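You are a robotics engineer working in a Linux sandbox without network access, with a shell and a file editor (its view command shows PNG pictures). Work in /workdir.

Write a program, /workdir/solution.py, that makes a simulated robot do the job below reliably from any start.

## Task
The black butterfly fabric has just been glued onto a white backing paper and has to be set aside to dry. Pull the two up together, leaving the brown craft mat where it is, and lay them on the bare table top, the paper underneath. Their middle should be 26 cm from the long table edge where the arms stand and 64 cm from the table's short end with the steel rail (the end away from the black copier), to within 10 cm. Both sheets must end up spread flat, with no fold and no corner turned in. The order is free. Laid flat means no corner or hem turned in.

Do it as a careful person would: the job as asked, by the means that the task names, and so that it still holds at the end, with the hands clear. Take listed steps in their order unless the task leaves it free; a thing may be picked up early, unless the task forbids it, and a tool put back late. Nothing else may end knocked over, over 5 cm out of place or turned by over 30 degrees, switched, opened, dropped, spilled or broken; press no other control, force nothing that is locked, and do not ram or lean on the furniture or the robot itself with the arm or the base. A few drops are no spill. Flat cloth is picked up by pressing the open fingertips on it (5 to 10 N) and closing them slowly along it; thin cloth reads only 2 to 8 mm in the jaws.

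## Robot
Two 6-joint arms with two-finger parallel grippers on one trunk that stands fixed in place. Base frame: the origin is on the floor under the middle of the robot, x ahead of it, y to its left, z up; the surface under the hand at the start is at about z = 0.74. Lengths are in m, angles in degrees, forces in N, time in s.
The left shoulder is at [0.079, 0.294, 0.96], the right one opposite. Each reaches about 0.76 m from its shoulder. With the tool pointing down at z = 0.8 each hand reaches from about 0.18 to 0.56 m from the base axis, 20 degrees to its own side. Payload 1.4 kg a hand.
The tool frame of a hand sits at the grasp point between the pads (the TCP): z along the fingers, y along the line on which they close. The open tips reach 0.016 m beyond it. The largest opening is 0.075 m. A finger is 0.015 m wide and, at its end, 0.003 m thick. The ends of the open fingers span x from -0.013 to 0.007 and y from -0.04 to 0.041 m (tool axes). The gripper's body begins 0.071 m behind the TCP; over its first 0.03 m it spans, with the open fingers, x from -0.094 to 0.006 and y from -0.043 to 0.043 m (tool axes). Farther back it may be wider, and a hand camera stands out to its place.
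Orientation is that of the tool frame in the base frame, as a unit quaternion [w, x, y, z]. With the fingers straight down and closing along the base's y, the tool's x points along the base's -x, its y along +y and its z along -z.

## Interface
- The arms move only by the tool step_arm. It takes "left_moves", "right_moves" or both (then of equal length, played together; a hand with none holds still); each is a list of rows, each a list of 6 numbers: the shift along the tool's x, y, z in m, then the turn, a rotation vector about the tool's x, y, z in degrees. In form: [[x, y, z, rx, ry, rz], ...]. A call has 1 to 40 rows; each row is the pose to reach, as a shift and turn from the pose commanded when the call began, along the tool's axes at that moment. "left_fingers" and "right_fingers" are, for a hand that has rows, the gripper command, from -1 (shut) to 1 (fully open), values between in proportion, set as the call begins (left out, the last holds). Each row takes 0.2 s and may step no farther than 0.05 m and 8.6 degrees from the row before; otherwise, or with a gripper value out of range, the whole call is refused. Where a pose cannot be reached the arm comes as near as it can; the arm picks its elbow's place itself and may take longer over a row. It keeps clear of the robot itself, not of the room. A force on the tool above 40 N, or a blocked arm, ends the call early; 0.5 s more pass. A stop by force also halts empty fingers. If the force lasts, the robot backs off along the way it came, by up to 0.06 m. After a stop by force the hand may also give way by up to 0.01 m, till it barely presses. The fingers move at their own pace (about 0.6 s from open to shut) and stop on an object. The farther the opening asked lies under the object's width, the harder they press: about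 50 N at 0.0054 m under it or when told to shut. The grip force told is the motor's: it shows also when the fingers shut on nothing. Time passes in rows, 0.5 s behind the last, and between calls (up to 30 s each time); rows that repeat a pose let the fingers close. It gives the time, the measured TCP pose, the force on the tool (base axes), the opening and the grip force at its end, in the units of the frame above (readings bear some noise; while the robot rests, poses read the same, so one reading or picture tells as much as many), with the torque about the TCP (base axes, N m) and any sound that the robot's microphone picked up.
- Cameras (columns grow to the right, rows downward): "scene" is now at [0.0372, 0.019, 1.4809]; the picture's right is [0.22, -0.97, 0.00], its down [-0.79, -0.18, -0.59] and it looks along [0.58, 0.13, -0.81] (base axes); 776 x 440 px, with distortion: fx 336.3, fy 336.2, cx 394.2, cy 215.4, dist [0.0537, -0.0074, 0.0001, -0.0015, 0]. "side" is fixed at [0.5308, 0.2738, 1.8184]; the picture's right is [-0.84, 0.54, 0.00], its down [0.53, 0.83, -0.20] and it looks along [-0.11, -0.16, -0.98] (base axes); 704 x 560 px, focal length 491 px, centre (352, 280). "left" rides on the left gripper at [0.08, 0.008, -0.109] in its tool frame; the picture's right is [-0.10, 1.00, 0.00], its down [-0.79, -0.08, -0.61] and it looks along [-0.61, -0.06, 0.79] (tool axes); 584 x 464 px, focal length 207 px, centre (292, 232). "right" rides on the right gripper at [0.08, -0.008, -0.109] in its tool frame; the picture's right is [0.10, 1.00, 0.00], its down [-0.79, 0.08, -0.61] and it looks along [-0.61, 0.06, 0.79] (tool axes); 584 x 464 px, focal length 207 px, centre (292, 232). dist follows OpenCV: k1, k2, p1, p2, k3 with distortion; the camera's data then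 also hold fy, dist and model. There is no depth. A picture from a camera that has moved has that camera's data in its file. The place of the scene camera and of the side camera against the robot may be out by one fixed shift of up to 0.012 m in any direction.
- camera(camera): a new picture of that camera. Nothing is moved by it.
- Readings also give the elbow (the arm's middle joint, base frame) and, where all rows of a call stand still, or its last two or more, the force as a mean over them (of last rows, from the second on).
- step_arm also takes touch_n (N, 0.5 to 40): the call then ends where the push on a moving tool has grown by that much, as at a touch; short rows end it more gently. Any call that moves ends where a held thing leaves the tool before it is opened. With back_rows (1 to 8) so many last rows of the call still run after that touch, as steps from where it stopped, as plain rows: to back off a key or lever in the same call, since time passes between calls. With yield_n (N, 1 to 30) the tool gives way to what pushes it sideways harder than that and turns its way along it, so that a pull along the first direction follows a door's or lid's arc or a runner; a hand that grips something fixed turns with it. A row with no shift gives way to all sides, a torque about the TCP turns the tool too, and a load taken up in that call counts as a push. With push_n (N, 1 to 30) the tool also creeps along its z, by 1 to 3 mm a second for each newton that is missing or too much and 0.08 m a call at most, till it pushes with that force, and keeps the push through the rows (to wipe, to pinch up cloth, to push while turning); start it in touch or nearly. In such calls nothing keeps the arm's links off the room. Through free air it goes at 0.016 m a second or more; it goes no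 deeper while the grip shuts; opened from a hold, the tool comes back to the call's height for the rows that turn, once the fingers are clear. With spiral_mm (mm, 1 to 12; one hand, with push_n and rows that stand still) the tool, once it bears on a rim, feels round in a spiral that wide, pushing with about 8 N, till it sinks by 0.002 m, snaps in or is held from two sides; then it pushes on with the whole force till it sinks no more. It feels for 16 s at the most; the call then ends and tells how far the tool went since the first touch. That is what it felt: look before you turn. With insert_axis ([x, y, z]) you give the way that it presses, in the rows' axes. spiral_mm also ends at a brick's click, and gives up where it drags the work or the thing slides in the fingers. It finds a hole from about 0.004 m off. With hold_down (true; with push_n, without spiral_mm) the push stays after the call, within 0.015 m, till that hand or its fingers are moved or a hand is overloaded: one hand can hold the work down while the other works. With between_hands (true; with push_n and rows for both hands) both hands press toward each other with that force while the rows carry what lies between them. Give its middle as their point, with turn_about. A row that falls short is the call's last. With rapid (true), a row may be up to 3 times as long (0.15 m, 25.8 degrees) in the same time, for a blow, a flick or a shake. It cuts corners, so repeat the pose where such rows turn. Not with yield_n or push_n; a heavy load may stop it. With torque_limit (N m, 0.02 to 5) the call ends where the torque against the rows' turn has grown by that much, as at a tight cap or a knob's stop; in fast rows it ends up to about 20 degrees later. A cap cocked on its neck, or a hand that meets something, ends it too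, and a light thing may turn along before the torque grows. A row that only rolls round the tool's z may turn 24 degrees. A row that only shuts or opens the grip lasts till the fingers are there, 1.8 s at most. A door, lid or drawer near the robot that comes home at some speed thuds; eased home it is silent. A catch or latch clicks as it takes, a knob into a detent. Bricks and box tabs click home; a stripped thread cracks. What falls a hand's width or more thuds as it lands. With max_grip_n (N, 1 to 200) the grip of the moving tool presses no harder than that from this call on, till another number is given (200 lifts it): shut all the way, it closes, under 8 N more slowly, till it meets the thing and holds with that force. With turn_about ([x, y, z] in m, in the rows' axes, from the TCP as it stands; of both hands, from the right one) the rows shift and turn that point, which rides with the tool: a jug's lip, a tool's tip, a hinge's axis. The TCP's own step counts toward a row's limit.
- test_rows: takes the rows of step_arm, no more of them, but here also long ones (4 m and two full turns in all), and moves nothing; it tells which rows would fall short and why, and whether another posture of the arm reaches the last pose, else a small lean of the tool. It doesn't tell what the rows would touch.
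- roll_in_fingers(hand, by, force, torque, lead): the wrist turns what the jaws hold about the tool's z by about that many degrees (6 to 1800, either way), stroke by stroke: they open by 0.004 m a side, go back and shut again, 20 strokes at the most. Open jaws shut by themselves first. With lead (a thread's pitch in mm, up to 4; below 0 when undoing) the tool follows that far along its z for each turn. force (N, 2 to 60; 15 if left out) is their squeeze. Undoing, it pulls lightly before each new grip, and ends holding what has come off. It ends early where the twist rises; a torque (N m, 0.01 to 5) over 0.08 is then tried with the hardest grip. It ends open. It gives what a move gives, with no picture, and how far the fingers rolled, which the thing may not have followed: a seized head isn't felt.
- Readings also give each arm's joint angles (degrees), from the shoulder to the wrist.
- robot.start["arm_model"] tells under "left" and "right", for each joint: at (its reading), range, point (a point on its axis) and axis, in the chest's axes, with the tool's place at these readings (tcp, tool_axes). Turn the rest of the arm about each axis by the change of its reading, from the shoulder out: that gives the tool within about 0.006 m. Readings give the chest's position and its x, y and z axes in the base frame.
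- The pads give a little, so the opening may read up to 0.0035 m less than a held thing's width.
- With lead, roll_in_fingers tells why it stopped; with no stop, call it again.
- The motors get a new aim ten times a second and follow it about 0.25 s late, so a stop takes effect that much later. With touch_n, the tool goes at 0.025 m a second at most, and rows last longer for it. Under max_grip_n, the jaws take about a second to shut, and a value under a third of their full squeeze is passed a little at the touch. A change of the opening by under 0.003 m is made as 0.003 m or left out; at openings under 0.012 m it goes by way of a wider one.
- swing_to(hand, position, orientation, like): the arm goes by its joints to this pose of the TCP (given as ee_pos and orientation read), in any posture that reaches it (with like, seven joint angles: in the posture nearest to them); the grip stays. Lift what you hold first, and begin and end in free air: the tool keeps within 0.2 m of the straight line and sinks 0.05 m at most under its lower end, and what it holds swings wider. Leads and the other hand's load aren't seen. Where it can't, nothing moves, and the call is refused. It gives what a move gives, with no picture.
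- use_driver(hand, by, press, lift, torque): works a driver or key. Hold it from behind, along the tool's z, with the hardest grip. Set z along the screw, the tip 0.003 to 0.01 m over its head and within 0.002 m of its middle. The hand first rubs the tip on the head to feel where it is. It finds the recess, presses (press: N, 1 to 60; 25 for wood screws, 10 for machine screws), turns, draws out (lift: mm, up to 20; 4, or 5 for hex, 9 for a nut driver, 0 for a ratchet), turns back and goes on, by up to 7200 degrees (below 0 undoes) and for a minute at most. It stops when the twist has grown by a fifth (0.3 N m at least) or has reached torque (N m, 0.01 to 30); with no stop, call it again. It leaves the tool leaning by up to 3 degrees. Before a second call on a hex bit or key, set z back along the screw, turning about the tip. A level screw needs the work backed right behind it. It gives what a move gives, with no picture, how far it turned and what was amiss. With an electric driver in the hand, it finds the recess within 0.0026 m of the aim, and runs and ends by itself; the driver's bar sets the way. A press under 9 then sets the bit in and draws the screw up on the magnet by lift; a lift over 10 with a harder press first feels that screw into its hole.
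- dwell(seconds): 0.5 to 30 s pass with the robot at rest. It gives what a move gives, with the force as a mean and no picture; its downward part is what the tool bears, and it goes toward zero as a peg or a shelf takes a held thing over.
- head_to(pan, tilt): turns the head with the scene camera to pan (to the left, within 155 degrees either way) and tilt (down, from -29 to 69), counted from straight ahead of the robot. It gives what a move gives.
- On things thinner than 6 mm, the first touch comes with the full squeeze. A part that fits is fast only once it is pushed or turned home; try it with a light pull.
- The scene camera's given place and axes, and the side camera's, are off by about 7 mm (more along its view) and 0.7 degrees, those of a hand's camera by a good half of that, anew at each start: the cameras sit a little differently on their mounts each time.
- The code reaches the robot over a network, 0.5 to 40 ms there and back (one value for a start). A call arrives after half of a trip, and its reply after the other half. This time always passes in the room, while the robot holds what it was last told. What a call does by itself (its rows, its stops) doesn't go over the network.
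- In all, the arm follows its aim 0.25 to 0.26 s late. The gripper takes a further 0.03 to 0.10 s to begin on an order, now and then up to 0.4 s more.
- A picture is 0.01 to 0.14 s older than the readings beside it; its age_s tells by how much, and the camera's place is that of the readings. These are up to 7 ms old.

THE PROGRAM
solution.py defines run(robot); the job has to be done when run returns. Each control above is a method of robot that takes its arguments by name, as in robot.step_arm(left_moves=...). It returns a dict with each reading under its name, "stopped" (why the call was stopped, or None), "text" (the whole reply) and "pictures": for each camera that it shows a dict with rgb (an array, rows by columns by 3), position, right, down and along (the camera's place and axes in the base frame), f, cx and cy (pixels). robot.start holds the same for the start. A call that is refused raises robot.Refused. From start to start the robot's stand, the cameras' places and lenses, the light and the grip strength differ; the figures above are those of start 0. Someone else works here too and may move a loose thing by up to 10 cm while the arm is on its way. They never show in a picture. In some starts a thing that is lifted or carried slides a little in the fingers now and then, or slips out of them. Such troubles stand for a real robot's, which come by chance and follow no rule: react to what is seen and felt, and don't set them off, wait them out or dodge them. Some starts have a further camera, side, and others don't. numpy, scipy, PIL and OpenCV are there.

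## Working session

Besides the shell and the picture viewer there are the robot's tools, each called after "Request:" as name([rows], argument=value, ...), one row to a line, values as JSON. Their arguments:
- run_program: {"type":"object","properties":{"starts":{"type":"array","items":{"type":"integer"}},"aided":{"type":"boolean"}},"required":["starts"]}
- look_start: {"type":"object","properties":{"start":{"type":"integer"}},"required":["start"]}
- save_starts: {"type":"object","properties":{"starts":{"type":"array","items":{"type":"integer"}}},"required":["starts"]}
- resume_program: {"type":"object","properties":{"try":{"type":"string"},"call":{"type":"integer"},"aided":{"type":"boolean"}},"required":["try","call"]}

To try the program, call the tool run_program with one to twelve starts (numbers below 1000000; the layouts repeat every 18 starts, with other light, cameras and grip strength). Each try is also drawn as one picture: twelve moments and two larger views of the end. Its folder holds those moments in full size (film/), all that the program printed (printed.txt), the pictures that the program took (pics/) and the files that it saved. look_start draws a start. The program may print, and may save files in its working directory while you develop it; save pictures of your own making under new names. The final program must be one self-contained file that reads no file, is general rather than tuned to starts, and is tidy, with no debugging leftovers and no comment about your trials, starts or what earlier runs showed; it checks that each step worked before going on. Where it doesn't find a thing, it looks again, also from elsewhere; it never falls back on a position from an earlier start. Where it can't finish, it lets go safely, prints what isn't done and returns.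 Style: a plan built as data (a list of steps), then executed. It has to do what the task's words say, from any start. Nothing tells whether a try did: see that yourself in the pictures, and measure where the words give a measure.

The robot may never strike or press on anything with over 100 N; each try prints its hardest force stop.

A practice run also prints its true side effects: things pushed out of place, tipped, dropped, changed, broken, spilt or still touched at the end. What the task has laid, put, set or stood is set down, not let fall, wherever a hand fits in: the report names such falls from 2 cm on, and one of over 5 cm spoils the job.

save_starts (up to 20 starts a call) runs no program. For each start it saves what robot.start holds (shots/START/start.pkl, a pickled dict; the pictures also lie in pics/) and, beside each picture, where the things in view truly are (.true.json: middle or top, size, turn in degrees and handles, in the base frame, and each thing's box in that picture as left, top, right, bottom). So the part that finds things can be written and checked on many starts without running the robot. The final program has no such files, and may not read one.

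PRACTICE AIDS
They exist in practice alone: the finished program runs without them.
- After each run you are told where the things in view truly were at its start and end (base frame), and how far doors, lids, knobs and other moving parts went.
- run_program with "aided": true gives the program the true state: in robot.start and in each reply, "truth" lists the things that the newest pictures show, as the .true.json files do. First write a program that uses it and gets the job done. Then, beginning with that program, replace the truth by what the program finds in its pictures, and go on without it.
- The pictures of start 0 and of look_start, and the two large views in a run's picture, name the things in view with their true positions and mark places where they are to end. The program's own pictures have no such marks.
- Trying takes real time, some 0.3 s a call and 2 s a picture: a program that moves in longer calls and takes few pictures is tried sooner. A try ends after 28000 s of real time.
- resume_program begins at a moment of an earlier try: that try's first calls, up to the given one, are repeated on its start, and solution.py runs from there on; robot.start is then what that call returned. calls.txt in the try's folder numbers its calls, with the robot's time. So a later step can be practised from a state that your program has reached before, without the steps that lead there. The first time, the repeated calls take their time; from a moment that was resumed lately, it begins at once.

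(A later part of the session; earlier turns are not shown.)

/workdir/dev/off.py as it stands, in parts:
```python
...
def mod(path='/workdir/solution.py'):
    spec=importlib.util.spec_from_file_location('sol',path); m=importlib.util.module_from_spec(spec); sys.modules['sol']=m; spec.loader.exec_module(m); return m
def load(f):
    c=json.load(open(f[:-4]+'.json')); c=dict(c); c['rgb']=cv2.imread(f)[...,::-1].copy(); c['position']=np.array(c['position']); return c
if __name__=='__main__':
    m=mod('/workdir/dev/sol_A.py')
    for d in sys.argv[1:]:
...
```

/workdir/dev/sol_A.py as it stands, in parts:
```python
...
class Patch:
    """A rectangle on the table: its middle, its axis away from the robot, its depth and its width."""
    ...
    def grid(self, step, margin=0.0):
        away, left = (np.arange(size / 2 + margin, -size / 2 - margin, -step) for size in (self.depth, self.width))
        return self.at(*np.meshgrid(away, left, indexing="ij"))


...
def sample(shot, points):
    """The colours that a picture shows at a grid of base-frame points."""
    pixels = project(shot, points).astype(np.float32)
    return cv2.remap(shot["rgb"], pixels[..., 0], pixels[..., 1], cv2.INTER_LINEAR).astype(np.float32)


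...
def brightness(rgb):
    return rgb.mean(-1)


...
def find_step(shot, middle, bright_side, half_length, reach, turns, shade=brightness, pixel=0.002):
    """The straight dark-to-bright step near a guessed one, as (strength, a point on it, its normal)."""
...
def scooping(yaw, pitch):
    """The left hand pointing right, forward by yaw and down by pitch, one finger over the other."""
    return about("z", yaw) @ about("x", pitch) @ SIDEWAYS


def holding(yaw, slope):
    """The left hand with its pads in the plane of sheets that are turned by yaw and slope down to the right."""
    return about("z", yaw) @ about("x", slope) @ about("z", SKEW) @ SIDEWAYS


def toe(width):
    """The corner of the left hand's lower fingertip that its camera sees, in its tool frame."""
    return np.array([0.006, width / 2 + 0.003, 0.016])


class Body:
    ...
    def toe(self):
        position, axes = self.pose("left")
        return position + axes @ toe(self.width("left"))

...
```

View /tmp/m.png

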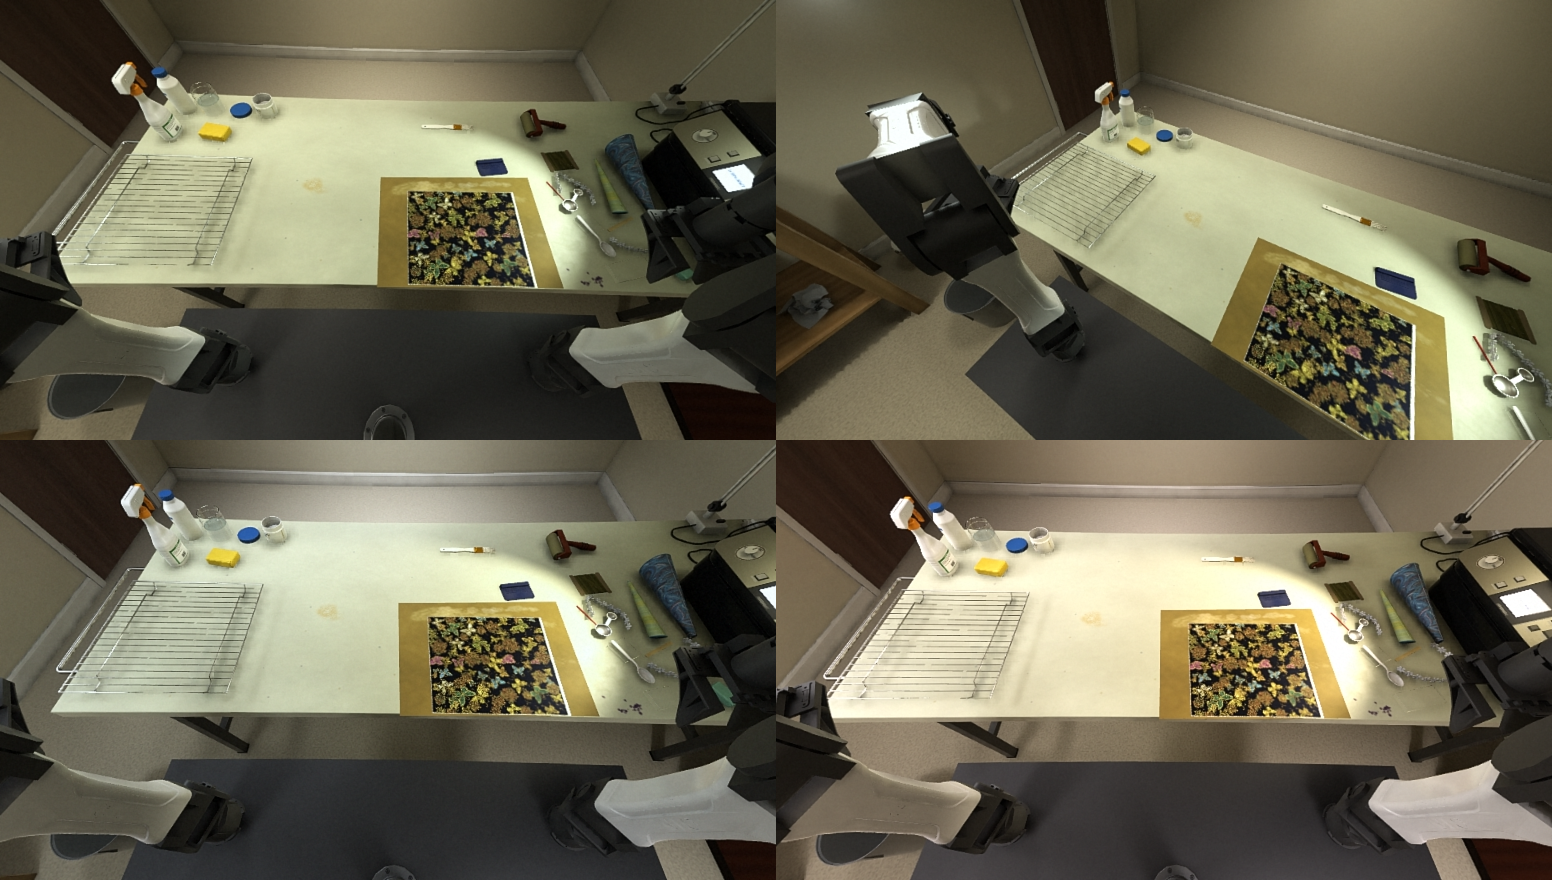

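```bash
cd /workdir; cat > dev/views.py <<'E'
import glob,json,re,os,numpy as np
from off import load
def all_views():
    out=[]
    for d in sorted(glob.glob('/workdir/runs/0*_start*')):
        run,k=re.search(r'(\d+)_start(\d+)',d).groups(); k=int(k)
        if int(run)<15 or run in('018','019'): continue
        fs=sorted(glob.glob(d+'/pics/*_scene.png'))[1:3]
        if len(fs)<2: continue
        a,b=load(fs[0]),load(fs[1])
        off=[(0,0),(0.05,-0.05),(0.05,0)][k%3]
        out.append((f'{run}_{k}',a,b,np.array([0.51+off[0],0.26+off[1],0.74])))
    seen=set(); return [v for v in out if not (v[0][4:] in seen or seen.add(v[0][4:]))]
E
cat > dev/t_end.py <<'E'
import sys,cv2,numpy as np
from off import mod; from views import all_views
m=mod('/workdir/dev/sol_A.py'); tiles=[]
for n,a,b,t in all_views():
    _,near,away=m.find_step(a,np.array([0.3,0.3,.74]),m.AHEAD,0.3,0.2,np.arange(-15,15.1,0.5)); left=np.cross(m.UP,away)
    s,end,_=m.find_step(b,near+0.4*away+0.6*left,-left,0.35,0.35,[0])
    spot=near+.26*away+((end-near)@left-.64)*left
    print(n,round(s,2),((spot-t)[:2]*1000).round().astype(int).tolist(),end=' | ')
    if n[4:] in('201','202','200','103','1','11','104','204'):
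        g=m.Patch(near+0.4*away+0.6*left,away,0.9,0.45).grid(0.003)
        tiles.append(np.vstack([m.sample(a,g),m.sample(b,g)])); cv2.putText(tiles[-1],n,(2,14),0,0.45,(255,0,255))
cv2.imwrite('/tmp/m.png',np.hstack(tiles)[...,::-1].astype(np.uint8))
E
cd dev; python t_end.py; cd ..; echo; grep -n "^press\|^raise\|^go_to\|T x.*raise\|edge 0" runs/021_start204/log.txt | sed 's/ L p=.* R p/ R p/; s/ toe=[^ ]*//' | cut -c1-200 | head -48
```

```text
015_0 0.32 [-6, 2] | 015_1 0.32 [12, 20] | 015_2 0.27 [4, 8] | 015_3 0.28 [10, 24] | 015_4 0.24 [7, 6] | 015_5 0.32 [4, 14] | 015_7 0.34 [5, -12] | 015_8 0.37 [-4, 2] | 016_10 0.34 [11, 0] | 016_11 0.24 [2, 22] | 016_15 0.23 [-6, 12] | 017_100 0.37 [-11, -12] | 017_101 0.32 [8, 10] | 017_102 0.31 [4, -8] | 017_103 0.23 [3, 26] | 017_104 0.28 [12, 0] | 017_105 0.28 [4, 0] | 017_106 0.28 [5, -2] | 017_107 0.27 [2, -2] | 020_13 0.26 [1, 9] | 020_6 0.35 [-2, 10] | 020_9 0.28 [16, 10] | 021_200 0.32 [6, -12] | 021_201 0.2 [25, 106] | 021_202 0.2 [19, 23] | 021_203 0.33 [-8, -8] | 021_204 0.34 [-10, 0] | 
16:go_to_edge t=22.2 R p=[0.3948,-0.1878,0.877] aim-p=[-0.004,0.004,-0.007] z=[0.02,-0.0,-1.0] F=[-3.2,-1.4,-0.5] M=[0.1,-0.01,-0.05] w=0.075 
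17:go_to_edge t=24.2 R p=[0.4163,0.0839,0.8017] aim-p=[-0.001,0.001,-0.002] z=[0.02,0.5,-0.87] F=[-6.5,-6.1,0.1] M=[-0.04,0.01,-0.07] w=0.075 
21:go_to_edge t=25.7 R p=[0.4182,0.0877,0.7763] aim-p=[-0.004,-0.003,-0.005] z=[0.03,0.51,-0.86] F=[0.8,-0.5,1.1] M=[-0.06,0.01,-0.02] w=0.075 
25:press_on_fabric t=30.6 R p=[0.4223,0.1,0.7565] aim-p=[-0.018,-0.033,-0.045] z=[0.06,0.61,-0.79] F=[-0.3,0.6,11.0] M=[-0.04,0.31,0.07] w=0.075 
26:press_on_fabric t=31.7 R p=[0.4248,0.1038,0.7564] aim-p=[-0.022,-0.04,-0.053] z=[0.06,0.63,-0.77] F=[1.7,0.9,12.7] M=[0.03,0.33,0.06] w=0.075 
27:press_on_fabric t=32.9 R p=[0.4256,0.103,0.756] aim-p=[-0.023,-0.039,-0.053] z=[0.06,0.63,-0.77] F=[-3.6,-3.3,11.8] M=[0.06,0.18,0.0] w=0.0749 
28:press_on_fabric t=34.0 R p=[0.4259,0.1032,0.7555] aim-p=[-0.024,-0.039,-0.052] z=[0.04,0.63,-0.78] F=[-3.3,-3.5,12.2] M=[0.06,0.24,0.02] w=0.075 
29:press_on_fabric t=35.1 R p=[0.4262,0.1035,0.7552] aim-p=[-0.024,-0.04,-0.052] z=[0.02,0.63,-0.77] F=[-3.7,-2.4,11.7] M=[0.1,0.2,0.02] w=0.075 
30:press_on_fabric t=36.2 R p=[0.4265,0.1035,0.7549] aim-p=[-0.024,-0.04,-0.052] z=[0.01,0.63,-0.78] F=[-1.6,-0.8,10.7] M=[0.02,0.21,-0.04] w=0.075 
31:press_on_fabric t=37.3 R p=[0.4268,0.1034,0.7546] aim-p=[-0.024,-0.04,-0.052] z=[-0.0,0.63,-0.77] F=[-3.7,-1.9,12.5] M=[0.09,0.17,-0.02] w=0.075 
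32:press_on_fabric t=38.4 R p=[0.4269,0.1036,0.7542] aim-p=[-0.025,-0.04,-0.051] z=[-0.02,0.63,-0.77] F=[-5.1,-3.2,11.2] M=[0.11,0.15,-0.01] w=0.0749 
33:press_on_fabric t=39.5 R p=[0.4273,0.1037,0.7539] aim-p=[-0.025,-0.04,-0.051] z=[-0.03,0.64,-0.77] F=[-3.3,-1.4,9.9] M=[0.03,0.17,-0.02] w=0.075 
34:  T x06_raise_hump_left [0.418, -0.02, 0.74] [[0.593,0.136,0.74],[0.281,0.17,0.74],[0.243,-0.175,0.74],[0.555,-0.21,0.74]] top 0.74 open 1.0
35:  > edge 0.92 [0.4293 0.1505 0.7406] -5.5
36:raise_hump t=41.1 R p=[0.4251,0.1034,0.7536] aim-p=[-0.023,-0.04,-0.051] z=[-0.04,0.63,-0.77] F=[-3.3,-1.2,11.1] M=[0.12,0.21,-0.02] w=0.066 
37:  T x07_raise_hump_left [0.419, -0.02, 0.74] [[0.595,0.134,0.74],[0.284,0.171,0.74],[0.243,-0.175,0.74],[0.555,-0.211,0.74]] top 0.74 open 1.0
39:raise_hump t=42.4 R p=[0.4247,0.1034,0.7533] aim-p=[-0.022,-0.04,-0.05] z=[-0.05,0.63,-0.77] F=[-3.9,-2.0,11.3] M=[0.06,0.1,-0.01] w=0.063 
40:  T x08_raise_hump_left [0.419, -0.02, 0.74] [[0.596,0.134,0.74],[0.284,0.171,0.74],[0.243,-0.174,0.74],[0.554,-0.212,0.74]] top 0.74 open 1.0
52:go_to_edge t=57.7 R p=[0.3881,-0.1657,0.873] aim-p=[0.003,0.003,-0.003] z=[-0.01,0.0,-1.0] F=[-7.2,-3.7,-0.7] M=[0.03,-0.01,0.07] w=0.075 
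53:go_to_edge t=59.6 R p=[0.4243,0.103,0.8002] aim-p=[0.0,0.002,-0.0] z=[0.06,0.48,-0.87] F=[-8.6,-7.3,-0.1] M=[-0.03,0.01,-0.03] w=0.075 
57:go_to_edge t=61.1 R p=[0.4272,0.1099,0.7746] aim-p=[-0.003,-0.005,-0.004] z=[0.06,0.51,-0.86] F=[-1.1,-1.2,1.2] M=[0.0,0.04,-0.05] w=0.075 
61:press_on_fabric t=66.0 R p=[0.4351,0.1241,0.7554] aim-p=[-0.021,-0.037,-0.044] z=[0.1,0.61,-0.78] F=[2.1,0.8,11.4] M=[0.06,0.25,0.05] w=0.075 
62:press_on_fabric t=67.1 R p=[0.4374,0.1262,0.7552] aim-p=[-0.025,-0.042,-0.052] z=[0.11,0.63,-0.77] F=[0.8,0.8,12.8] M=[0.05,0.31,0.08] w=0.0749 
63:press_on_fabric t=68.2 R p=[0.4378,0.126,0.7546] aim-p=[-0.026,-0.042,-0.052] z=[0.09,0.64,-0.77] F=[-4.3,-3.1,12.1] M=[0.04,0.2,0.03] w=0.0749 
64:press_on_fabric t=69.4 R p=[0.438,0.1261,0.7544] aim-p=[-0.026,-0.042,-0.051] z=[0.08,0.63,-0.77] F=[-4.0,-3.3,10.9] M=[0.09,0.21,0.02] w=0.0749 
65:press_on_fabric t=70.5 R p=[0.4384,0.126,0.754] aim-p=[-0.026,-0.042,-0.051] z=[0.06,0.64,-0.77] F=[-3.6,-3.2,11.3] M=[0.08,0.19,0.03] w=0.075 
66:press_on_fabric t=71.6 R p=[0.4385,0.1262,0.7537] aim-p=[-0.027,-0.042,-0.051] z=[0.04,0.64,-0.77] F=[-2.6,-2.6,11.7] M=[0.08,0.19,0.06] w=0.075 
67:press_on_fabric t=72.7 R p=[0.4387,0.1263,0.7535] aim-p=[-0.027,-0.043,-0.05] z=[0.03,0.64,-0.77] F=[-3.8,-2.9,11.3] M=[0.1,0.19,-0.02] w=0.0749 
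68:press_on_fabric t=73.8 R p=[0.4389,0.1264,0.7533] aim-p=[-0.027,-0.043,-0.05] z=[0.02,0.64,-0.77] F=[-2.6,-2.2,11.2] M=[0.06,0.19,-0.01] w=0.075 
69:press_on_fabric t=75.0 R p=[0.439,0.1264,0.7531] aim-p=[-0.027,-0.043,-0.05] z=[0.01,0.64,-0.77] F=[-3.1,-3.2,10.6] M=[0.1,0.11,0.02] w=0.0749 
70:  T x14_raise_hump_left [0.421, 0.002, 0.74] [[0.606,0.146,0.74],[0.296,0.2,0.74],[0.237,-0.143,0.74],[0.546,-0.196,0.74]] top 0.74 open 1.0
71:  > edge 0.92 [0.4441 0.1703 0.7406] -9.1
72:raise_hump t=76.5 R p=[0.4369,0.1267,0.753] aim-p=[-0.025,-0.043,-0.05] z=[-0.01,0.64,-0.77] F=[-4.0,-2.7,9.6] M=[0.11,0.14,-0.03] w=0.066 
73:  T x15_raise_hump_left [0.422, 0.001, 0.74] [[0.608,0.144,0.74],[0.299,0.2,0.74],[0.237,-0.142,0.74],[0.546,-0.198,0.74]] top 0.74 open 1.0
75:raise_hump t=78.6 R p=[0.4368,0.1267,0.7531] aim-p=[-0.025,-0.043,-0.05] z=[-0.01,0.64,-0.77] F=[3.9,3.8,9.6] M=[0.08,0.02,-0.01] w=0.0605 
76:  T x16_raise_hump_left [0.423, 0.001, 0.74] [[0.609,0.143,0.74],[0.301,0.201,0.74],[0.236,-0.14,0.74],[0.545,-0.199,0.74]] top 0.743 open 1.0
88:go_to_edge t=94.7 R p=[0.3959,-0.1423,0.8669] aim-p=[-0.0,0.001,0.003] z=[-0.01,0.0,-1.0] F=[-7.4,-4.0,-1.6] M=[0.06,-0.04,0.0] w=0.0746 
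89:go_to_edge t=96.6 R p=[0.4398,0.1252,0.802] aim-p=[-0.003,0.0,-0.002] z=[0.09,0.49,-0.87] F=[-4.6,-4.3,0.9] M=[-0.06,0.06,-0.05] w=0.0746 
93:go_to_edge t=98.2 R p=[0.4394,0.1286,0.7735] aim-p=[-0.003,-0.003,-0.002] z=[0.1,0.5,-0.86] F=[1.2,0.5,1.4] M=[-0.04,0.03,-0.06] w=0.0746 
97:press_on_fabric t=103.0 R p=[0.4439,0.1402,0.7552] aim-p=[-0.018,-0.032,-0.044] z=[0.14,0.61,-0.78] F=[2.6,1.8,9.1] M=[0.11,0.18,0.05] w=0.0745 
98:press_on_fabric t=104.1 R p=[0.4458,0.1421,0.7548] aim-p=[-0.022,-0.037,-0.052] z=[0.15,0.62,-0.77] F=[1.7,1.3,10.6] M=[0.02,0.21,0.05] w=0.0745 
99:press_on_fabric t=105.2 R p=[0.4481,0.1448,0.7542] aim-p=[-0.026,-0.043,-0.059] z=[0.16,0.64,-0.75] F=[-0.3,0.0,11.4] M=[0.08,0.29,0.04] w=0.0746 
100:press_on_fabric t=106.3 R p=[0.4502,0.1477,0.7538] aim-p=[-0.03,-0.049,-0.067] z=[0.17,0.66,-0.74] F=[-0.6,-0.4,13.5] M=[0.13,0.3,0.04] w=0.0745 
101:press_on_fabric t=107.5 R p=[0.4506,0.1478,0.7534] aim-p=[-0.03,-0.049,-0.066] z=[0.15,0.66,-0.74] F=[-3.5,-3.5,13.5] M=[0.12,0.24,0.05] w=0.0745 
102:press_on_fabric t=108.6 R p=[0.4509,0.1478,0.753] aim-p=[-0.03,-0.049,-0.066] z=[0.13,0.67,-0.74] F=[0.1,0.6,12.8] M=[0.14,0.27,0.02] w=0.0745 
103:press_on_fabric t=109.7 R p=[0.4513,0.1476,0.7523] aim-p=[-0.031,-0.049,-0.065] z=[0.11,0.67,-0.74] F=[-4.4,-2.8,12.8] M=[0.12,0.24,-0.03] w=0.0746 
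104:press_on_fabric t=110.8 R p=[0.4517,0.1476,0.7518] aim-p=[-0.031,-0.049,-0.065] z=[0.09,0.67,-0.73] F=[-2.9,-2.2,12.3] M=[0.06,0.24,-0.07] w=0.0746 
105:press_on_fabric t=111.9 R p=[0.4521,0.1476,0.7514] aim-p=[-0.032,-0.049,-0.064] z=[0.07,0.67,-0.74] F=[-4.0,-2.3,12.2] M=[0.14,0.22,-0.11] w=0.0746 
```

View /tmp/m.png

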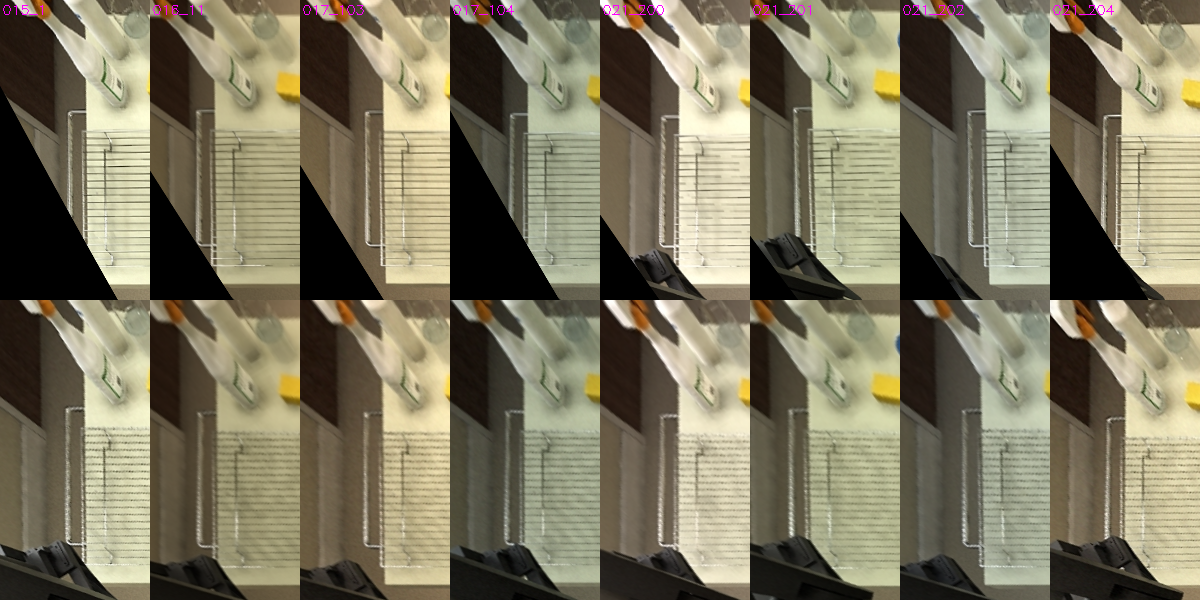

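```bash
cd /workdir; cat > dev/lev.py <<'E'
import glob,re,sys,numpy as np
for d in sorted(sum((glob.glob(f'/workdir/runs/{r}_start*') for r in sys.argv[1:]),[])):
    seq=[]
    for l in open(d+'/log.txt'):
        if l.startswith(('press_on','raise_hump')) and ' R p=' in l:
            g=lambda k:np.array(eval(re.search(k+r'=(\[[^\]]*\])',l).group(1)))
            seq.append((l[0],g(' p'),g('aim-p'),g(' z'),g('F'),g('M')))
        elif 'T x' in l and 'raise_hump' in l and seq and seq[-1][0]=='r':
            top=round((float(l.split('top')[1].split()[0])-.74)*1000)
            if seq[0][0]=='p':
                print(d[-12:].split('/')[-1],' '.join(f"{'|' if k=='r' else ''}{M[1]:+.2f}/{np.degrees(z[0]):+.0f}/{(p[2]-seq[0][1][2])*1000:+.1f}" for k,p,a,z,F,M in seq),'F',seq[-2][4][2],'=> top',top)
            seq=[]
        elif l.startswith('SETBACK'): seq=[]
E
python dev/lev.py 016 020 021; sed -n '/def even_out/,/def hand_view/p' dev/p5_job.py | head -0
```

```text
016_start0 +0.60/+3/+0.0 +0.41/+2/-1.0 -0.09/+1/-0.9 -0.04/+1/-0.9 |+0.24/+1/-0.8 F 13.8 => top 12
016_start1 +0.61/-1/+0.0 +0.02/-2/-0.1 |+0.22/-2/-0.1 F 11.9 => top 13
016_start10 +0.53/-0/+0.0 +0.38/-1/-0.5 +0.34/-2/-1.4 -0.10/-3/-1.5 -0.09/-3/-1.6 -0.09/-3/-1.6 +0.18/-3/-1.8 +0.25/-3/-1.8 |+0.14/-3/-1.8 F 12.9 => top 12
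016_start11 +0.13/+5/+0.0 +0.06/+5/+0.1 |+0.23/+6/+0.2 F 12.5 => top 11
016_start15 +0.37/+2/+0.0 +0.45/+2/-0.3 +0.32/+1/-1.3 +0.31/-0/-2.1 +0.28/-1/-2.9 -0.07/-3/-3.4 -0.01/-2/-3.5 |+0.14/-3/-3.3 F 11.9 => top 21
016_start2 +0.57/+2/+0.0 +0.41/+1/-0.9 -0.02/+0/-0.8 |+0.07/+1/-0.9 F 12.2 => top 12
016_start5 +0.41/+2/+0.0 +0.48/+2/-0.5 +0.28/+2/-1.0 +0.35/+1/-1.7 -0.10/-0/-1.8 -0.11/-0/-1.9 +0.06/-0/-1.8 |+0.10/-0/-1.8 F 10.7 => top 13
016_start7 +0.68/+1/+0.0 +0.23/+1/-0.2 +0.06/-0/-0.2 |+0.22/-0/+0.0 F 14.0 => top 12
020_start13 +0.39/+1/+0.0 -0.14/+1/-0.1 -0.01/+1/+0.0 |+0.21/+1/-0.2 F 11.3 => top 14
020_start3 +0.70/+0/+0.0 +0.18/-0/-0.6 +0.07/-1/-0.2 -0.03/-1/-0.1 |+0.16/-1/-0.3 F 12.7 => top 13
020_start3 +0.66/-1/+0.0 +0.20/-1/+0.0 +0.10/-1/-0.2 -0.02/-1/+0.0 |+0.07/-1/-0.1 F 12.5 => top 12
020_start4 +0.30/+1/+0.0 -0.01/+1/+0.0 |+0.30/+1/-0.2 F 15.0 => top 12
020_start5 +0.41/+3/+0.0 +0.42/+3/-0.4 +0.32/+3/-1.4 +0.34/+1/-2.0 -0.07/+1/-2.0 |+0.17/+1/-1.8 F 11.0 => top 12
020_start8 +0.53/+3/+0.0 +0.10/+3/-0.1 +0.04/+3/+0.1 |+0.29/+3/+0.1 F 13.7 => top 11
020_start9 +0.29/+3/+0.0 -0.01/+3/-0.2 |+0.10/+3/-0.2 F 12.0 => top 12
020_start9 +0.31/+4/+0.0 +0.35/+3/-0.9 -0.02/+3/-0.7 |+0.25/+3/-0.6 F 11.7 => top 13
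021_start11 +0.21/+6/+0.0 -0.22/+5/-0.2 -0.15/+5/-0.2 +0.14/+5/-0.2 +0.13/+5/-0.2 -0.11/+5/-0.2 -0.10/+5/-0.3 -0.05/+5/-0.3 |+0.27/+6/-0.2 F 12.4 => top 11
021_start200 +0.53/+2/+0.0 +0.37/+2/-0.7 -0.02/+1/-1.0 |+0.12/+1/-1.3 F 12.0 => top 15
021_start201 +0.71/+2/+0.0 +0.20/+2/-0.4 +0.13/+1/-0.1 -0.01/+1/-0.2 |+0.34/+2/-0.3 F 13.5 => top 11
021_start202 +0.28/+1/+0.0 -0.09/+1/-0.1 -0.07/+1/-0.1 |+0.29/+1/+0.1 F 13.0 => top 14
021_start203 +0.39/+2/+0.0 +0.43/+3/-0.6 +0.30/+2/-1.1 +0.23/+1/-1.8 +0.18/+0/-2.3 -0.17/-1/-2.0 -0.12/-1/-1.9 -0.01/-0/-1.9 |+0.10/-0/-1.9 F 11.5 => top 13
021_start204 +0.31/+3/+0.0 +0.33/+3/-0.1 +0.18/+3/-0.5 +0.24/+2/-1.0 +0.20/+1/-1.3 +0.21/+1/-1.6 +0.17/-0/-1.9 +0.15/-1/-2.3 +0.17/-2/-2.6 |+0.21/-2/-2.9 F 9.9 => top 0
021_start204 +0.25/+6/+0.0 +0.31/+6/-0.2 +0.20/+5/-0.8 +0.21/+5/-1.0 +0.19/+3/-1.4 +0.19/+2/-1.7 +0.19/+2/-1.9 +0.19/+1/-2.1 +0.11/+1/-2.3 |+0.14/-1/-2.4 F 10.6 => top 0
021_start204 +0.18/+8/+0.0 +0.21/+9/-0.4 +0.29/+9/-1.0 +0.30/+10/-1.4 +0.24/+9/-1.8 +0.27/+7/-2.2 +0.24/+6/-2.9 +0.24/+5/-3.4 +0.22/+4/-3.8 +0.19/+3/-4.2 +0.10/+2/-4.2 |+0.00/+2/-4.2 F 11.2 => top 11
021_start5 +0.40/+1/+0.0 +0.41/+1/-0.4 +0.37/+1/-0.8 +0.05/-1/-1.6 |+0.17/-1/-1.5 F 11.4 => top 10
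021_start9 +0.23/+4/+0.0 +0.00/+4/-0.2 |+0.11/+4/-0.1 F 11.4 => top 11
021_start9 +0.24/+5/+0.0 +0.38/+5/-0.5 -0.19/+5/-0.8 +0.11/+5/-0.8 +0.10/+5/-0.8 +0.08/+5/-0.8 -0.05/+5/-0.7 |+0.14/+5/-0.5 F 11.6 => top 13
```

```bash
cd /workdir/dev; cat > t_end2.py <<'E'
import sys,cv2,numpy as np
from off import mod; from views import all_views
m=mod('/workdir/dev/sol_A.py')
def wide(rgb): return cv2.morphologyEx(m.brightness(rgb),cv2.MORPH_OPEN,np.ones((1,15),np.uint8))
for n,a,b,t in all_views():
    _,near,away=m.find_step(a,np.array([0.3,0.3,.74]),m.AHEAD,0.3,0.2,np.arange(-15,15.1,0.5)); left=np.cross(m.UP,away)
    o=n
    for shot in (b,a):
        s,end,nm=m.find_step(shot,near+0.4*away+0.6*left,-left,0.35,0.35,np.arange(-4,4.1,0.5),wide)
        # runner-up: outside and inside
        s2=m.find_step(shot,end+0.17*left,-left,0.35,0.15,np.arange(-4,4.1,1),wide)[0]; s3=m.find_step(shot,end-0.17*left,-left,0.35,0.15,np.arange(-4,4.1,1),wide)[0]
        spot=near+.26*away+((end-near)@left-.64)*left
        o+=f" {s:.2f}/{s2:.2f}/{s3:.2f} {((spot-t)[1]*1000):+.0f}"
    print(o,end=' | ')
E
python t_end2.py; echo; cd ..; python - <<'E'
import glob,re,json,numpy as np
o=[]
for d in sorted(glob.glob('/workdir/runs/016_start*')+glob.glob('/workdir/runs/02[01]_start*')):
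    f=sorted(glob.glob(d+'/x*after-slip*.json'))
    if not f: continue
    c=json.load(open(f[-1])); C=np.array([x for x in c['truth'] if x['name']=='backing paper'][0]['own_corners'])
    e=(C[0]-C[1])[:2]; e/=np.linalg.norm(e); o.append(round(1000*(np.array(c['left_ee_pos'][:2])-C[:2,:2].mean(0))@e))
print('grip offset along the edge, mm',o,np.mean(o))
E
cd dev; cat > k9.py <<'E'
import numpy as np,kin
from off import mod
m=mod('/workdir/dev/sol_A.py')
D=[(0.27, 60, 1.0),(0.25, 60, 0.7),(0.2, 60, 0.4),(0.12, 53, 0.15),(0.05, 41, 0.0)]
for x in (0.52,0.54,0.56):
  row=[]
  for y in (0.36,0.41,0.44,0.47,0.50):
    q=None; w=0; el=180
    P=[(np.array([x,y-0.26*p,0.747+h]),m.holding(0,s)) for h,s,p in D]
    P+=[(np.array([x,y-0.005,0.747])+sh-m.scooping(35,pi)@m.toe(0.018),m.scooping(35,pi)) for sh,pi in (([-0.004,0.010,0.008],46),([-0.025,0.036,0.018],60),([-0.06,0.045,0.10],60))]
    bad=[]
    for i,(p,R) in enumerate(P):
        q,e=kin.ik('left',p,R,q); el=min(el,q[2])
        if e>0.05: bad.append(i)
    row.append((y,bad,round(el)))
  print(x,row)
E
python k9.py
```

```text
015_0 0.29/0.07/0.06 +2 0.32/0.11/0.06 +12 | 015_1 0.37/0.08/0.05 +22 0.36/0.09/0.07 +16 | 015_2 0.25/0.06/0.03 +8 0.35/0.10/0.05 +10 | 015_3 0.28/0.07/0.04 +26 0.26/0.12/0.05 +20 | 015_4 0.24/0.06/0.03 +6 0.33/0.10/0.04 +2 | 015_5 0.34/0.08/0.04 +14 0.38/0.11/0.06 +22 | 015_7 0.35/0.08/0.03 -10 0.40/0.11/0.06 -22 | 015_8 0.35/0.08/0.04 +4 0.37/0.11/0.06 +12 | 016_10 0.34/0.08/0.04 +0 0.41/0.11/0.06 -10 | 016_11 0.25/0.07/0.03 +24 0.33/0.09/0.05 +28 | 016_15 0.23/0.06/0.04 +12 0.35/0.10/0.04 +26 | 017_100 0.36/0.07/0.03 -12 0.41/0.11/0.06 -8 | 017_101 0.32/0.08/0.04 +10 0.31/0.11/0.06 +6 | 017_102 0.28/0.07/0.04 -8 0.37/0.09/0.06 -14 | 017_103 0.26/0.07/0.03 +28 0.34/0.08/0.05 +26 | 017_104 0.29/0.07/0.03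 +2 0.35/0.13/0.05 -10 | 017_105 0.26/0.06/0.04 +2 0.37/0.09/0.05 +2 | 017_106 0.27/0.06/0.03 +0 0.33/0.10/0.05 -4 | 017_107 0.27/0.06/0.04 +0 0.36/0.10/0.04 -8 | 020_13 0.25/0.08/0.02 +11 0.34/0.08/0.04 +15 | 020_6 0.32/0.08/0.05 +10 0.31/0.10/0.07 +14 | 020_9 0.28/0.07/0.04 +10 0.34/0.09/0.05 -4 | 021_200 0.30/0.07/0.04 -12 0.41/0.10/0.05 -12 | 021_201 0.24/0.07/0.04 +46 0.34/0.09/0.06 +32 | 021_202 0.29/0.07/0.04 +25 0.34/0.08/0.05 +11 | 021_203 0.32/0.07/0.04 -8 0.34/0.11/0.06 -2 | 021_204 0.31/0.08/0.06 +2 0.36/0.09/0.06 +12 | 
grip offset along the edge, mm [-10, 13, 2, -4, -7, -2, 9, 15, 11, 15, 17, -20, -2, 9, -13, 37, 28, 44, -7, -8, 6, 3] 6.181818181818182
0.52 [(0.36, [], 54), (0.41, [], 51), (0.44, [], 33), (0.47, [4, 5, 6], 2), (0.5, [4, 5, 6, 7], 14)]
0.54 [(0.36, [], 41), (0.41, [], 37), (0.44, [4, 5, 6], 2), (0.47, [4, 5, 6], 14), (0.5, [3, 4, 5, 6, 7], 14)]
0.56 [(0.36, [0], 14), (0.41, [4, 5, 6], 2), (0.44, [4, 6], 7), (0.47, [3, 4, 5, 6, 7], 14), (0.5, [0, 1, 2, 3, 4, 5, 6, 7], 14)]
```

```bash
cd /workdir; wc -l dev/p*.py; cat dev/build.sh; cat dev/p1_core.py dev/p2_see.py
```

```text
   29 dev/p1_core.py
  203 dev/p2_see.py
   69 dev/p3_edge.py
  115 dev/p4_body.py
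  373 dev/p5_job.py
  789 total
#!/bin/sh
cd /workdir/dev
cat p1_core.py p2_see.py p3_edge.py p4_body.py p5_job.py > ../solution.py
[ -n "$1" ] && cat dbg2.py $1 >> ../solution.py
exit 0
"""Pull the glued fabric up with its backing paper and lay the two on the bare table."""
from contextlib import suppress
from dataclasses import dataclass, replace
from typing import Callable

import cv2
import numpy as np
from scipy.spatial.transform import Rotation

TABLE_Z = 0.74
FROM_NEAR_EDGE, FROM_RAIL_END = 0.26, 0.64

HANDS = ("left", "right")
AHEAD, LEFT, UP = np.eye(3)
DOWN = np.diag([-1.0, 1.0, -1.0])
SIDEWAYS = np.array([[-1.0, 0.0, 0.0], [0.0, 0.0, -1.0], [0.0, -1.0, 0.0]])
FULL_OPENING = 0.075


def about(axis, degrees):
    return Rotation.from_euler(axis, degrees, degrees=True).as_matrix()


def unit(vector):
    return vector / np.linalg.norm(vector)


def heading(vector):
    return float(np.degrees(np.arctan2(vector[1], vector[0])))


# ---------------------------------------------------------------- seeing the table

@dataclass
class Patch:
    """A rectangle on the table: its middle, its axis away from the robot, its depth and its width."""
    middle: np.ndarray
    away: np.ndarray
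    depth: float
    width: float

    @property
    def left(self):
        return np.cross(UP, self.away)

    @property
    def left_edge(self):
        return self.at(0.0, self.width / 2)

    def at(self, away, left):
        return self.middle + np.multiply.outer(away, self.away) + np.multiply.outer(left, self.left)

    def outside(self, points):
        """How far points lie beyond the outline; below zero within it."""
        offsets = points - self.middle
        return np.maximum(abs(offsets @ self.away) - self.depth / 2, abs(offsets @ self.left) - self.width / 2)

    def grid(self, step, margin=0.0):
        away, left = (np.arange(size / 2 + margin, -size / 2 - margin, -step) for size in (self.depth, self.width))
        return self.at(*np.meshgrid(away, left, indexing="ij"))


def project(shot, points):
    """The pixels at which base-frame points appear in a picture."""
    local = (points - shot["position"]) @ np.array([shot["right"], shot["down"], shot["along"]]).T
    depth = np.maximum(local[..., 2], 1e-3)
    x, y = local[..., 0] / depth, local[..., 1] / depth
    if shot.get("dist") is not None:
        k1, k2, p1, p2, k3 = shot["dist"]
        r2 = np.minimum(x * x + y * y, 4.0)
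        gain = 1 + k1 * r2 + k2 * r2 ** 2 + k3 * r2 ** 3
        x, y = (x * gain + 2 * p1 * x * y + p2 * (r2 + 2 * x * x),
                y * gain + p1 * (r2 + 2 * y * y) + 2 * p2 * x * y)
    return np.stack([shot["cx"] + shot["f"] * x, shot["cy"] + shot.get("fy", shot["f"]) * y], -1)


def sample(shot, points):
    """The colours that a picture shows at a grid of base-frame points."""
    pixels = project(shot, points).astype(np.float32)
    return cv2.remap(shot["rgb"], pixels[..., 0], pixels[..., 1], cv2.INTER_LINEAR).astype(np.float32)


def in_view(shot, points):
    pixels = project(shot, points)
    return ((pixels >= 1) & (pixels < np.array(shot["rgb"].shape[1::-1]) - 2)).all(-1)


def blur(image, sigma):
    return cv2.GaussianBlur(image, (0, 0), sigma)


def square(size):
    return np.ones((size, size), np.uint8)


def largest_blob(mask):
    count, labels, stats, _ = cv2.connectedComponentsWithStats(mask.astype(np.uint8))
    return labels == 1 + stats[1:, cv2.CC_STAT_AREA].argmax() if count > 1 else None


def enclose(points):
    """The smallest rectangle round points on the table."""
    (x, y), (depth, width), turn = cv2.minAreaRect(points[:, :2].astype(np.float32))
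    quarters = round(turn / 90)
    if quarters % 2:
        depth, width = width, depth
    return Patch(np.array([x, y, TABLE_Z]), about("z", turn - 90 * quarters) @ AHEAD, depth, width)


def brightness(rgb):
    return rgb.mean(-1)


def darkest_nearby(rgb):
    """Brightness without the small bright patches of the print."""
    return cv2.morphologyEx(brightness(rgb), cv2.MORPH_OPEN, square(9))


def find_step(shot, middle, bright_side, half_length, reach, turns, shade=brightness, pixel=0.002):
    """The straight dark-to-bright step near a guessed one, as (strength, a point on it, its normal)."""
    along, across = np.arange(-half_length, half_length, 2 * pixel), np.arange(-reach, reach, pixel)
    found = []
    for turn in turns:
        normal = about("z", turn) @ bright_side
        points = middle + along[:, None, None] * np.cross(UP, normal) + across[None, :, None] * normal
        image, seen = shade(sample(shot, points)), in_view(shot, points)
        steps = (image[:, 4:] - image[:, :-4]) * (seen[:, 4:] & seen[:, :-4]) / np.percentile(image, 90).clip(1)
        strength = np.convolve(steps.mean(0), [0.25, 0.5, 0.25], "same")
        found.append((float(strength.max()), middle + across[2 + strength.argmax()] * normal, normal))
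    return max(found, key=lambda step: step[0])


def find_fabric(shot):
    """The outline of the printed fabric in a clear view, or None."""
    points = WORK_AREA.grid(0.003)
    grey = brightness(sample(shot, points))
    level = np.percentile(grey, 80)
    black = blur((grey < 0.3 * level).astype(np.float32), 6)
    busy = blur(abs(blur(grey, 0.7) - blur(grey, 3)), 6) / level
    printed = cv2.morphologyEx(((black > 0.15) & (busy > 0.03)).astype(np.uint8), cv2.MORPH_CLOSE, square(7))
    blob = largest_blob(cv2.morphologyEx(printed, cv2.MORPH_OPEN, square(45)))
    if blob is None:
        return None
    rough = enclose(points[blob])
    sides = [(rough.away, rough.depth, rough.width), (-rough.away, rough.depth, rough.width),
             (rough.left, rough.width, rough.depth), (-rough.left, rough.width, rough.depth)]
    far, near, left, right = (find_step(shot, rough.middle + out * size / 2, out, 0.4 * length, 0.06,
                                        np.arange(-12, 12.1, 1.0), darkest_nearby) for out, size, length in sides)
    if min(far[0], left[0], right[0]) < 0.15:
        return None
    away = unit(far[2] + np.cross(left[2] - right[2], UP))
    across = np.cross(UP, away)
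    middle = away * ((far[1] + near[1]) @ away) / 2 + across * ((left[1] + right[1]) @ across) / 2 + TABLE_Z * UP
    return Patch(middle, away, (far[1] - near[1]) @ away, (left[1] - right[1]) @ across)


class Print:
    """The fabric's print as first seen, by which it is found again when partly hidden."""
    PIXEL = 0.0015

    def __init__(self, shot, outline):
        self.outline = outline
        self.image = brightness(sample(shot, outline.grid(self.PIXEL)))
        self.spots, self.marks = self.features(shot, outline.grid(self.PIXEL, 0.01))

    @staticmethod
    def features(shot, points):
        image = np.sqrt(brightness(sample(shot, points)) * 255).astype(np.uint8)
        keys, marks = cv2.SIFT_create().detectAndCompute(image, None)
        return np.array([points[int(key.pt[1] + 0.5), int(key.pt[0] + 0.5), :2] for key in keys]), marks

    def locate(self, shot):
        spots, marks = self.features(shot, WORK_AREA.grid(self.PIXEL))
        if len(spots) < 20:
            return None
        pairs = [best for best, next_best in cv2.BFMatcher().knnMatch(self.marks, marks, k=2)
                 if best.distance < 0.8 * next_best.distance]
        if len(pairs) < 12:
            return None
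        before, after = self.spots[[p.queryIdx for p in pairs]], spots[[p.trainIdx for p in pairs]]
        motion, agree = cv2.estimateAffinePartial2D(before * 1000, after * 1000, ransacReprojThreshold=4.0)
        if motion is None or agree.sum() < 12 or abs(np.linalg.norm(motion[:, 0]) - 1) > 0.1:
            return None
        middle = motion @ [*self.outline.middle[:2] * 1000, 1] / 1000
        return replace(self.outline, middle=np.r_[middle, TABLE_Z],
                       away=about("z", heading(motion[:, 0])) @ self.outline.away)

    def corner_match(self, shot, outline):
        """How well the worst of the four corners shows the print that belongs there, from 0 to 1."""
        size, slack = 30, 10
        seen = brightness(sample(shot, outline.grid(self.PIXEL, slack * self.PIXEL)))
        scores = []
        for flip in (np.s_[:, :], np.s_[::-1, :], np.s_[:, ::-1], np.s_[::-1, ::-1]):
            window = np.ascontiguousarray(seen[flip][:size + 2 * slack, :size + 2 * slack])
            corner = np.ascontiguousarray(self.image[flip][2:size, 2:size])
            scores.append(float(cv2.matchTemplate(window, corner, cv2.TM_CCOEFF_NORMED).max()))
        return min(scores)


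def table_colour(rgb):
    grey = brightness(rgb)
    low, high = np.percentile(grey, [65, 90])
    return np.median(rgb[(grey >= low) & (grey <= high)], 0).clip(1)


def find_mat(shot):
    """The outline of the brown mat, or None."""
    points = WORK_AREA.grid(0.003)
    rgb = blur(sample(shot, points), 0.7)
    red, green, blue = np.moveaxis(rgb / table_colour(rgb), -1, 0)
    brown = (blue < 0.68 * red) & (green < red) & (red > 0.5)
    blob = largest_blob(cv2.morphologyEx(brown.astype(np.uint8), cv2.MORPH_OPEN, square(5)))
    if blob is None:
        return None
    mat = enclose(points[blob])
    return mat if min(mat.depth, mat.width) > 0.25 else None


def roomiest_place(shot, wanted, mat, sheets):
    """The place near the wanted one where the sheets, and the hand at their left, keep clear of other things."""
    pixel, leeway, enough, hand_room = 0.003, 0.06, 0.035, 0.035
    points = wanted.grid(pixel, leeway + enough + hand_room)
    red = blur(sample(shot, points)[..., 0], 0.6)
    lines = cv2.morphologyEx(red, cv2.MORPH_BLACKHAT, square(7)) > 0.12 * np.median(red)
    lines = cv2.morphologyEx(cv2.dilate(lines.astype(np.uint8), square(7)), cv2.MORPH_OPEN, square(13))
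    taken = (cv2.erode(lines, square(7)) > 0) & (sheets.outside(points) > 0.02) | (mat.outside(points) < 0)
    room = np.minimum(cv2.distanceTransform((~taken).astype(np.uint8), cv2.DIST_L2, 3) * pixel, enough)
    rows, columns, extra = (round(size / pixel) for size in (wanted.depth, wanted.width, hand_room))
    room = cv2.erode(room, np.ones((rows, columns + extra), np.uint8), anchor=(columns // 2 + extra, rows // 2))
    shift = np.linalg.norm(points - wanted.middle, axis=-1)
    merit = np.where(shift <= leeway, room - 0.3 * shift, -np.inf)
    return replace(wanted, middle=points.reshape(-1, 3)[merit.argmax()])
```

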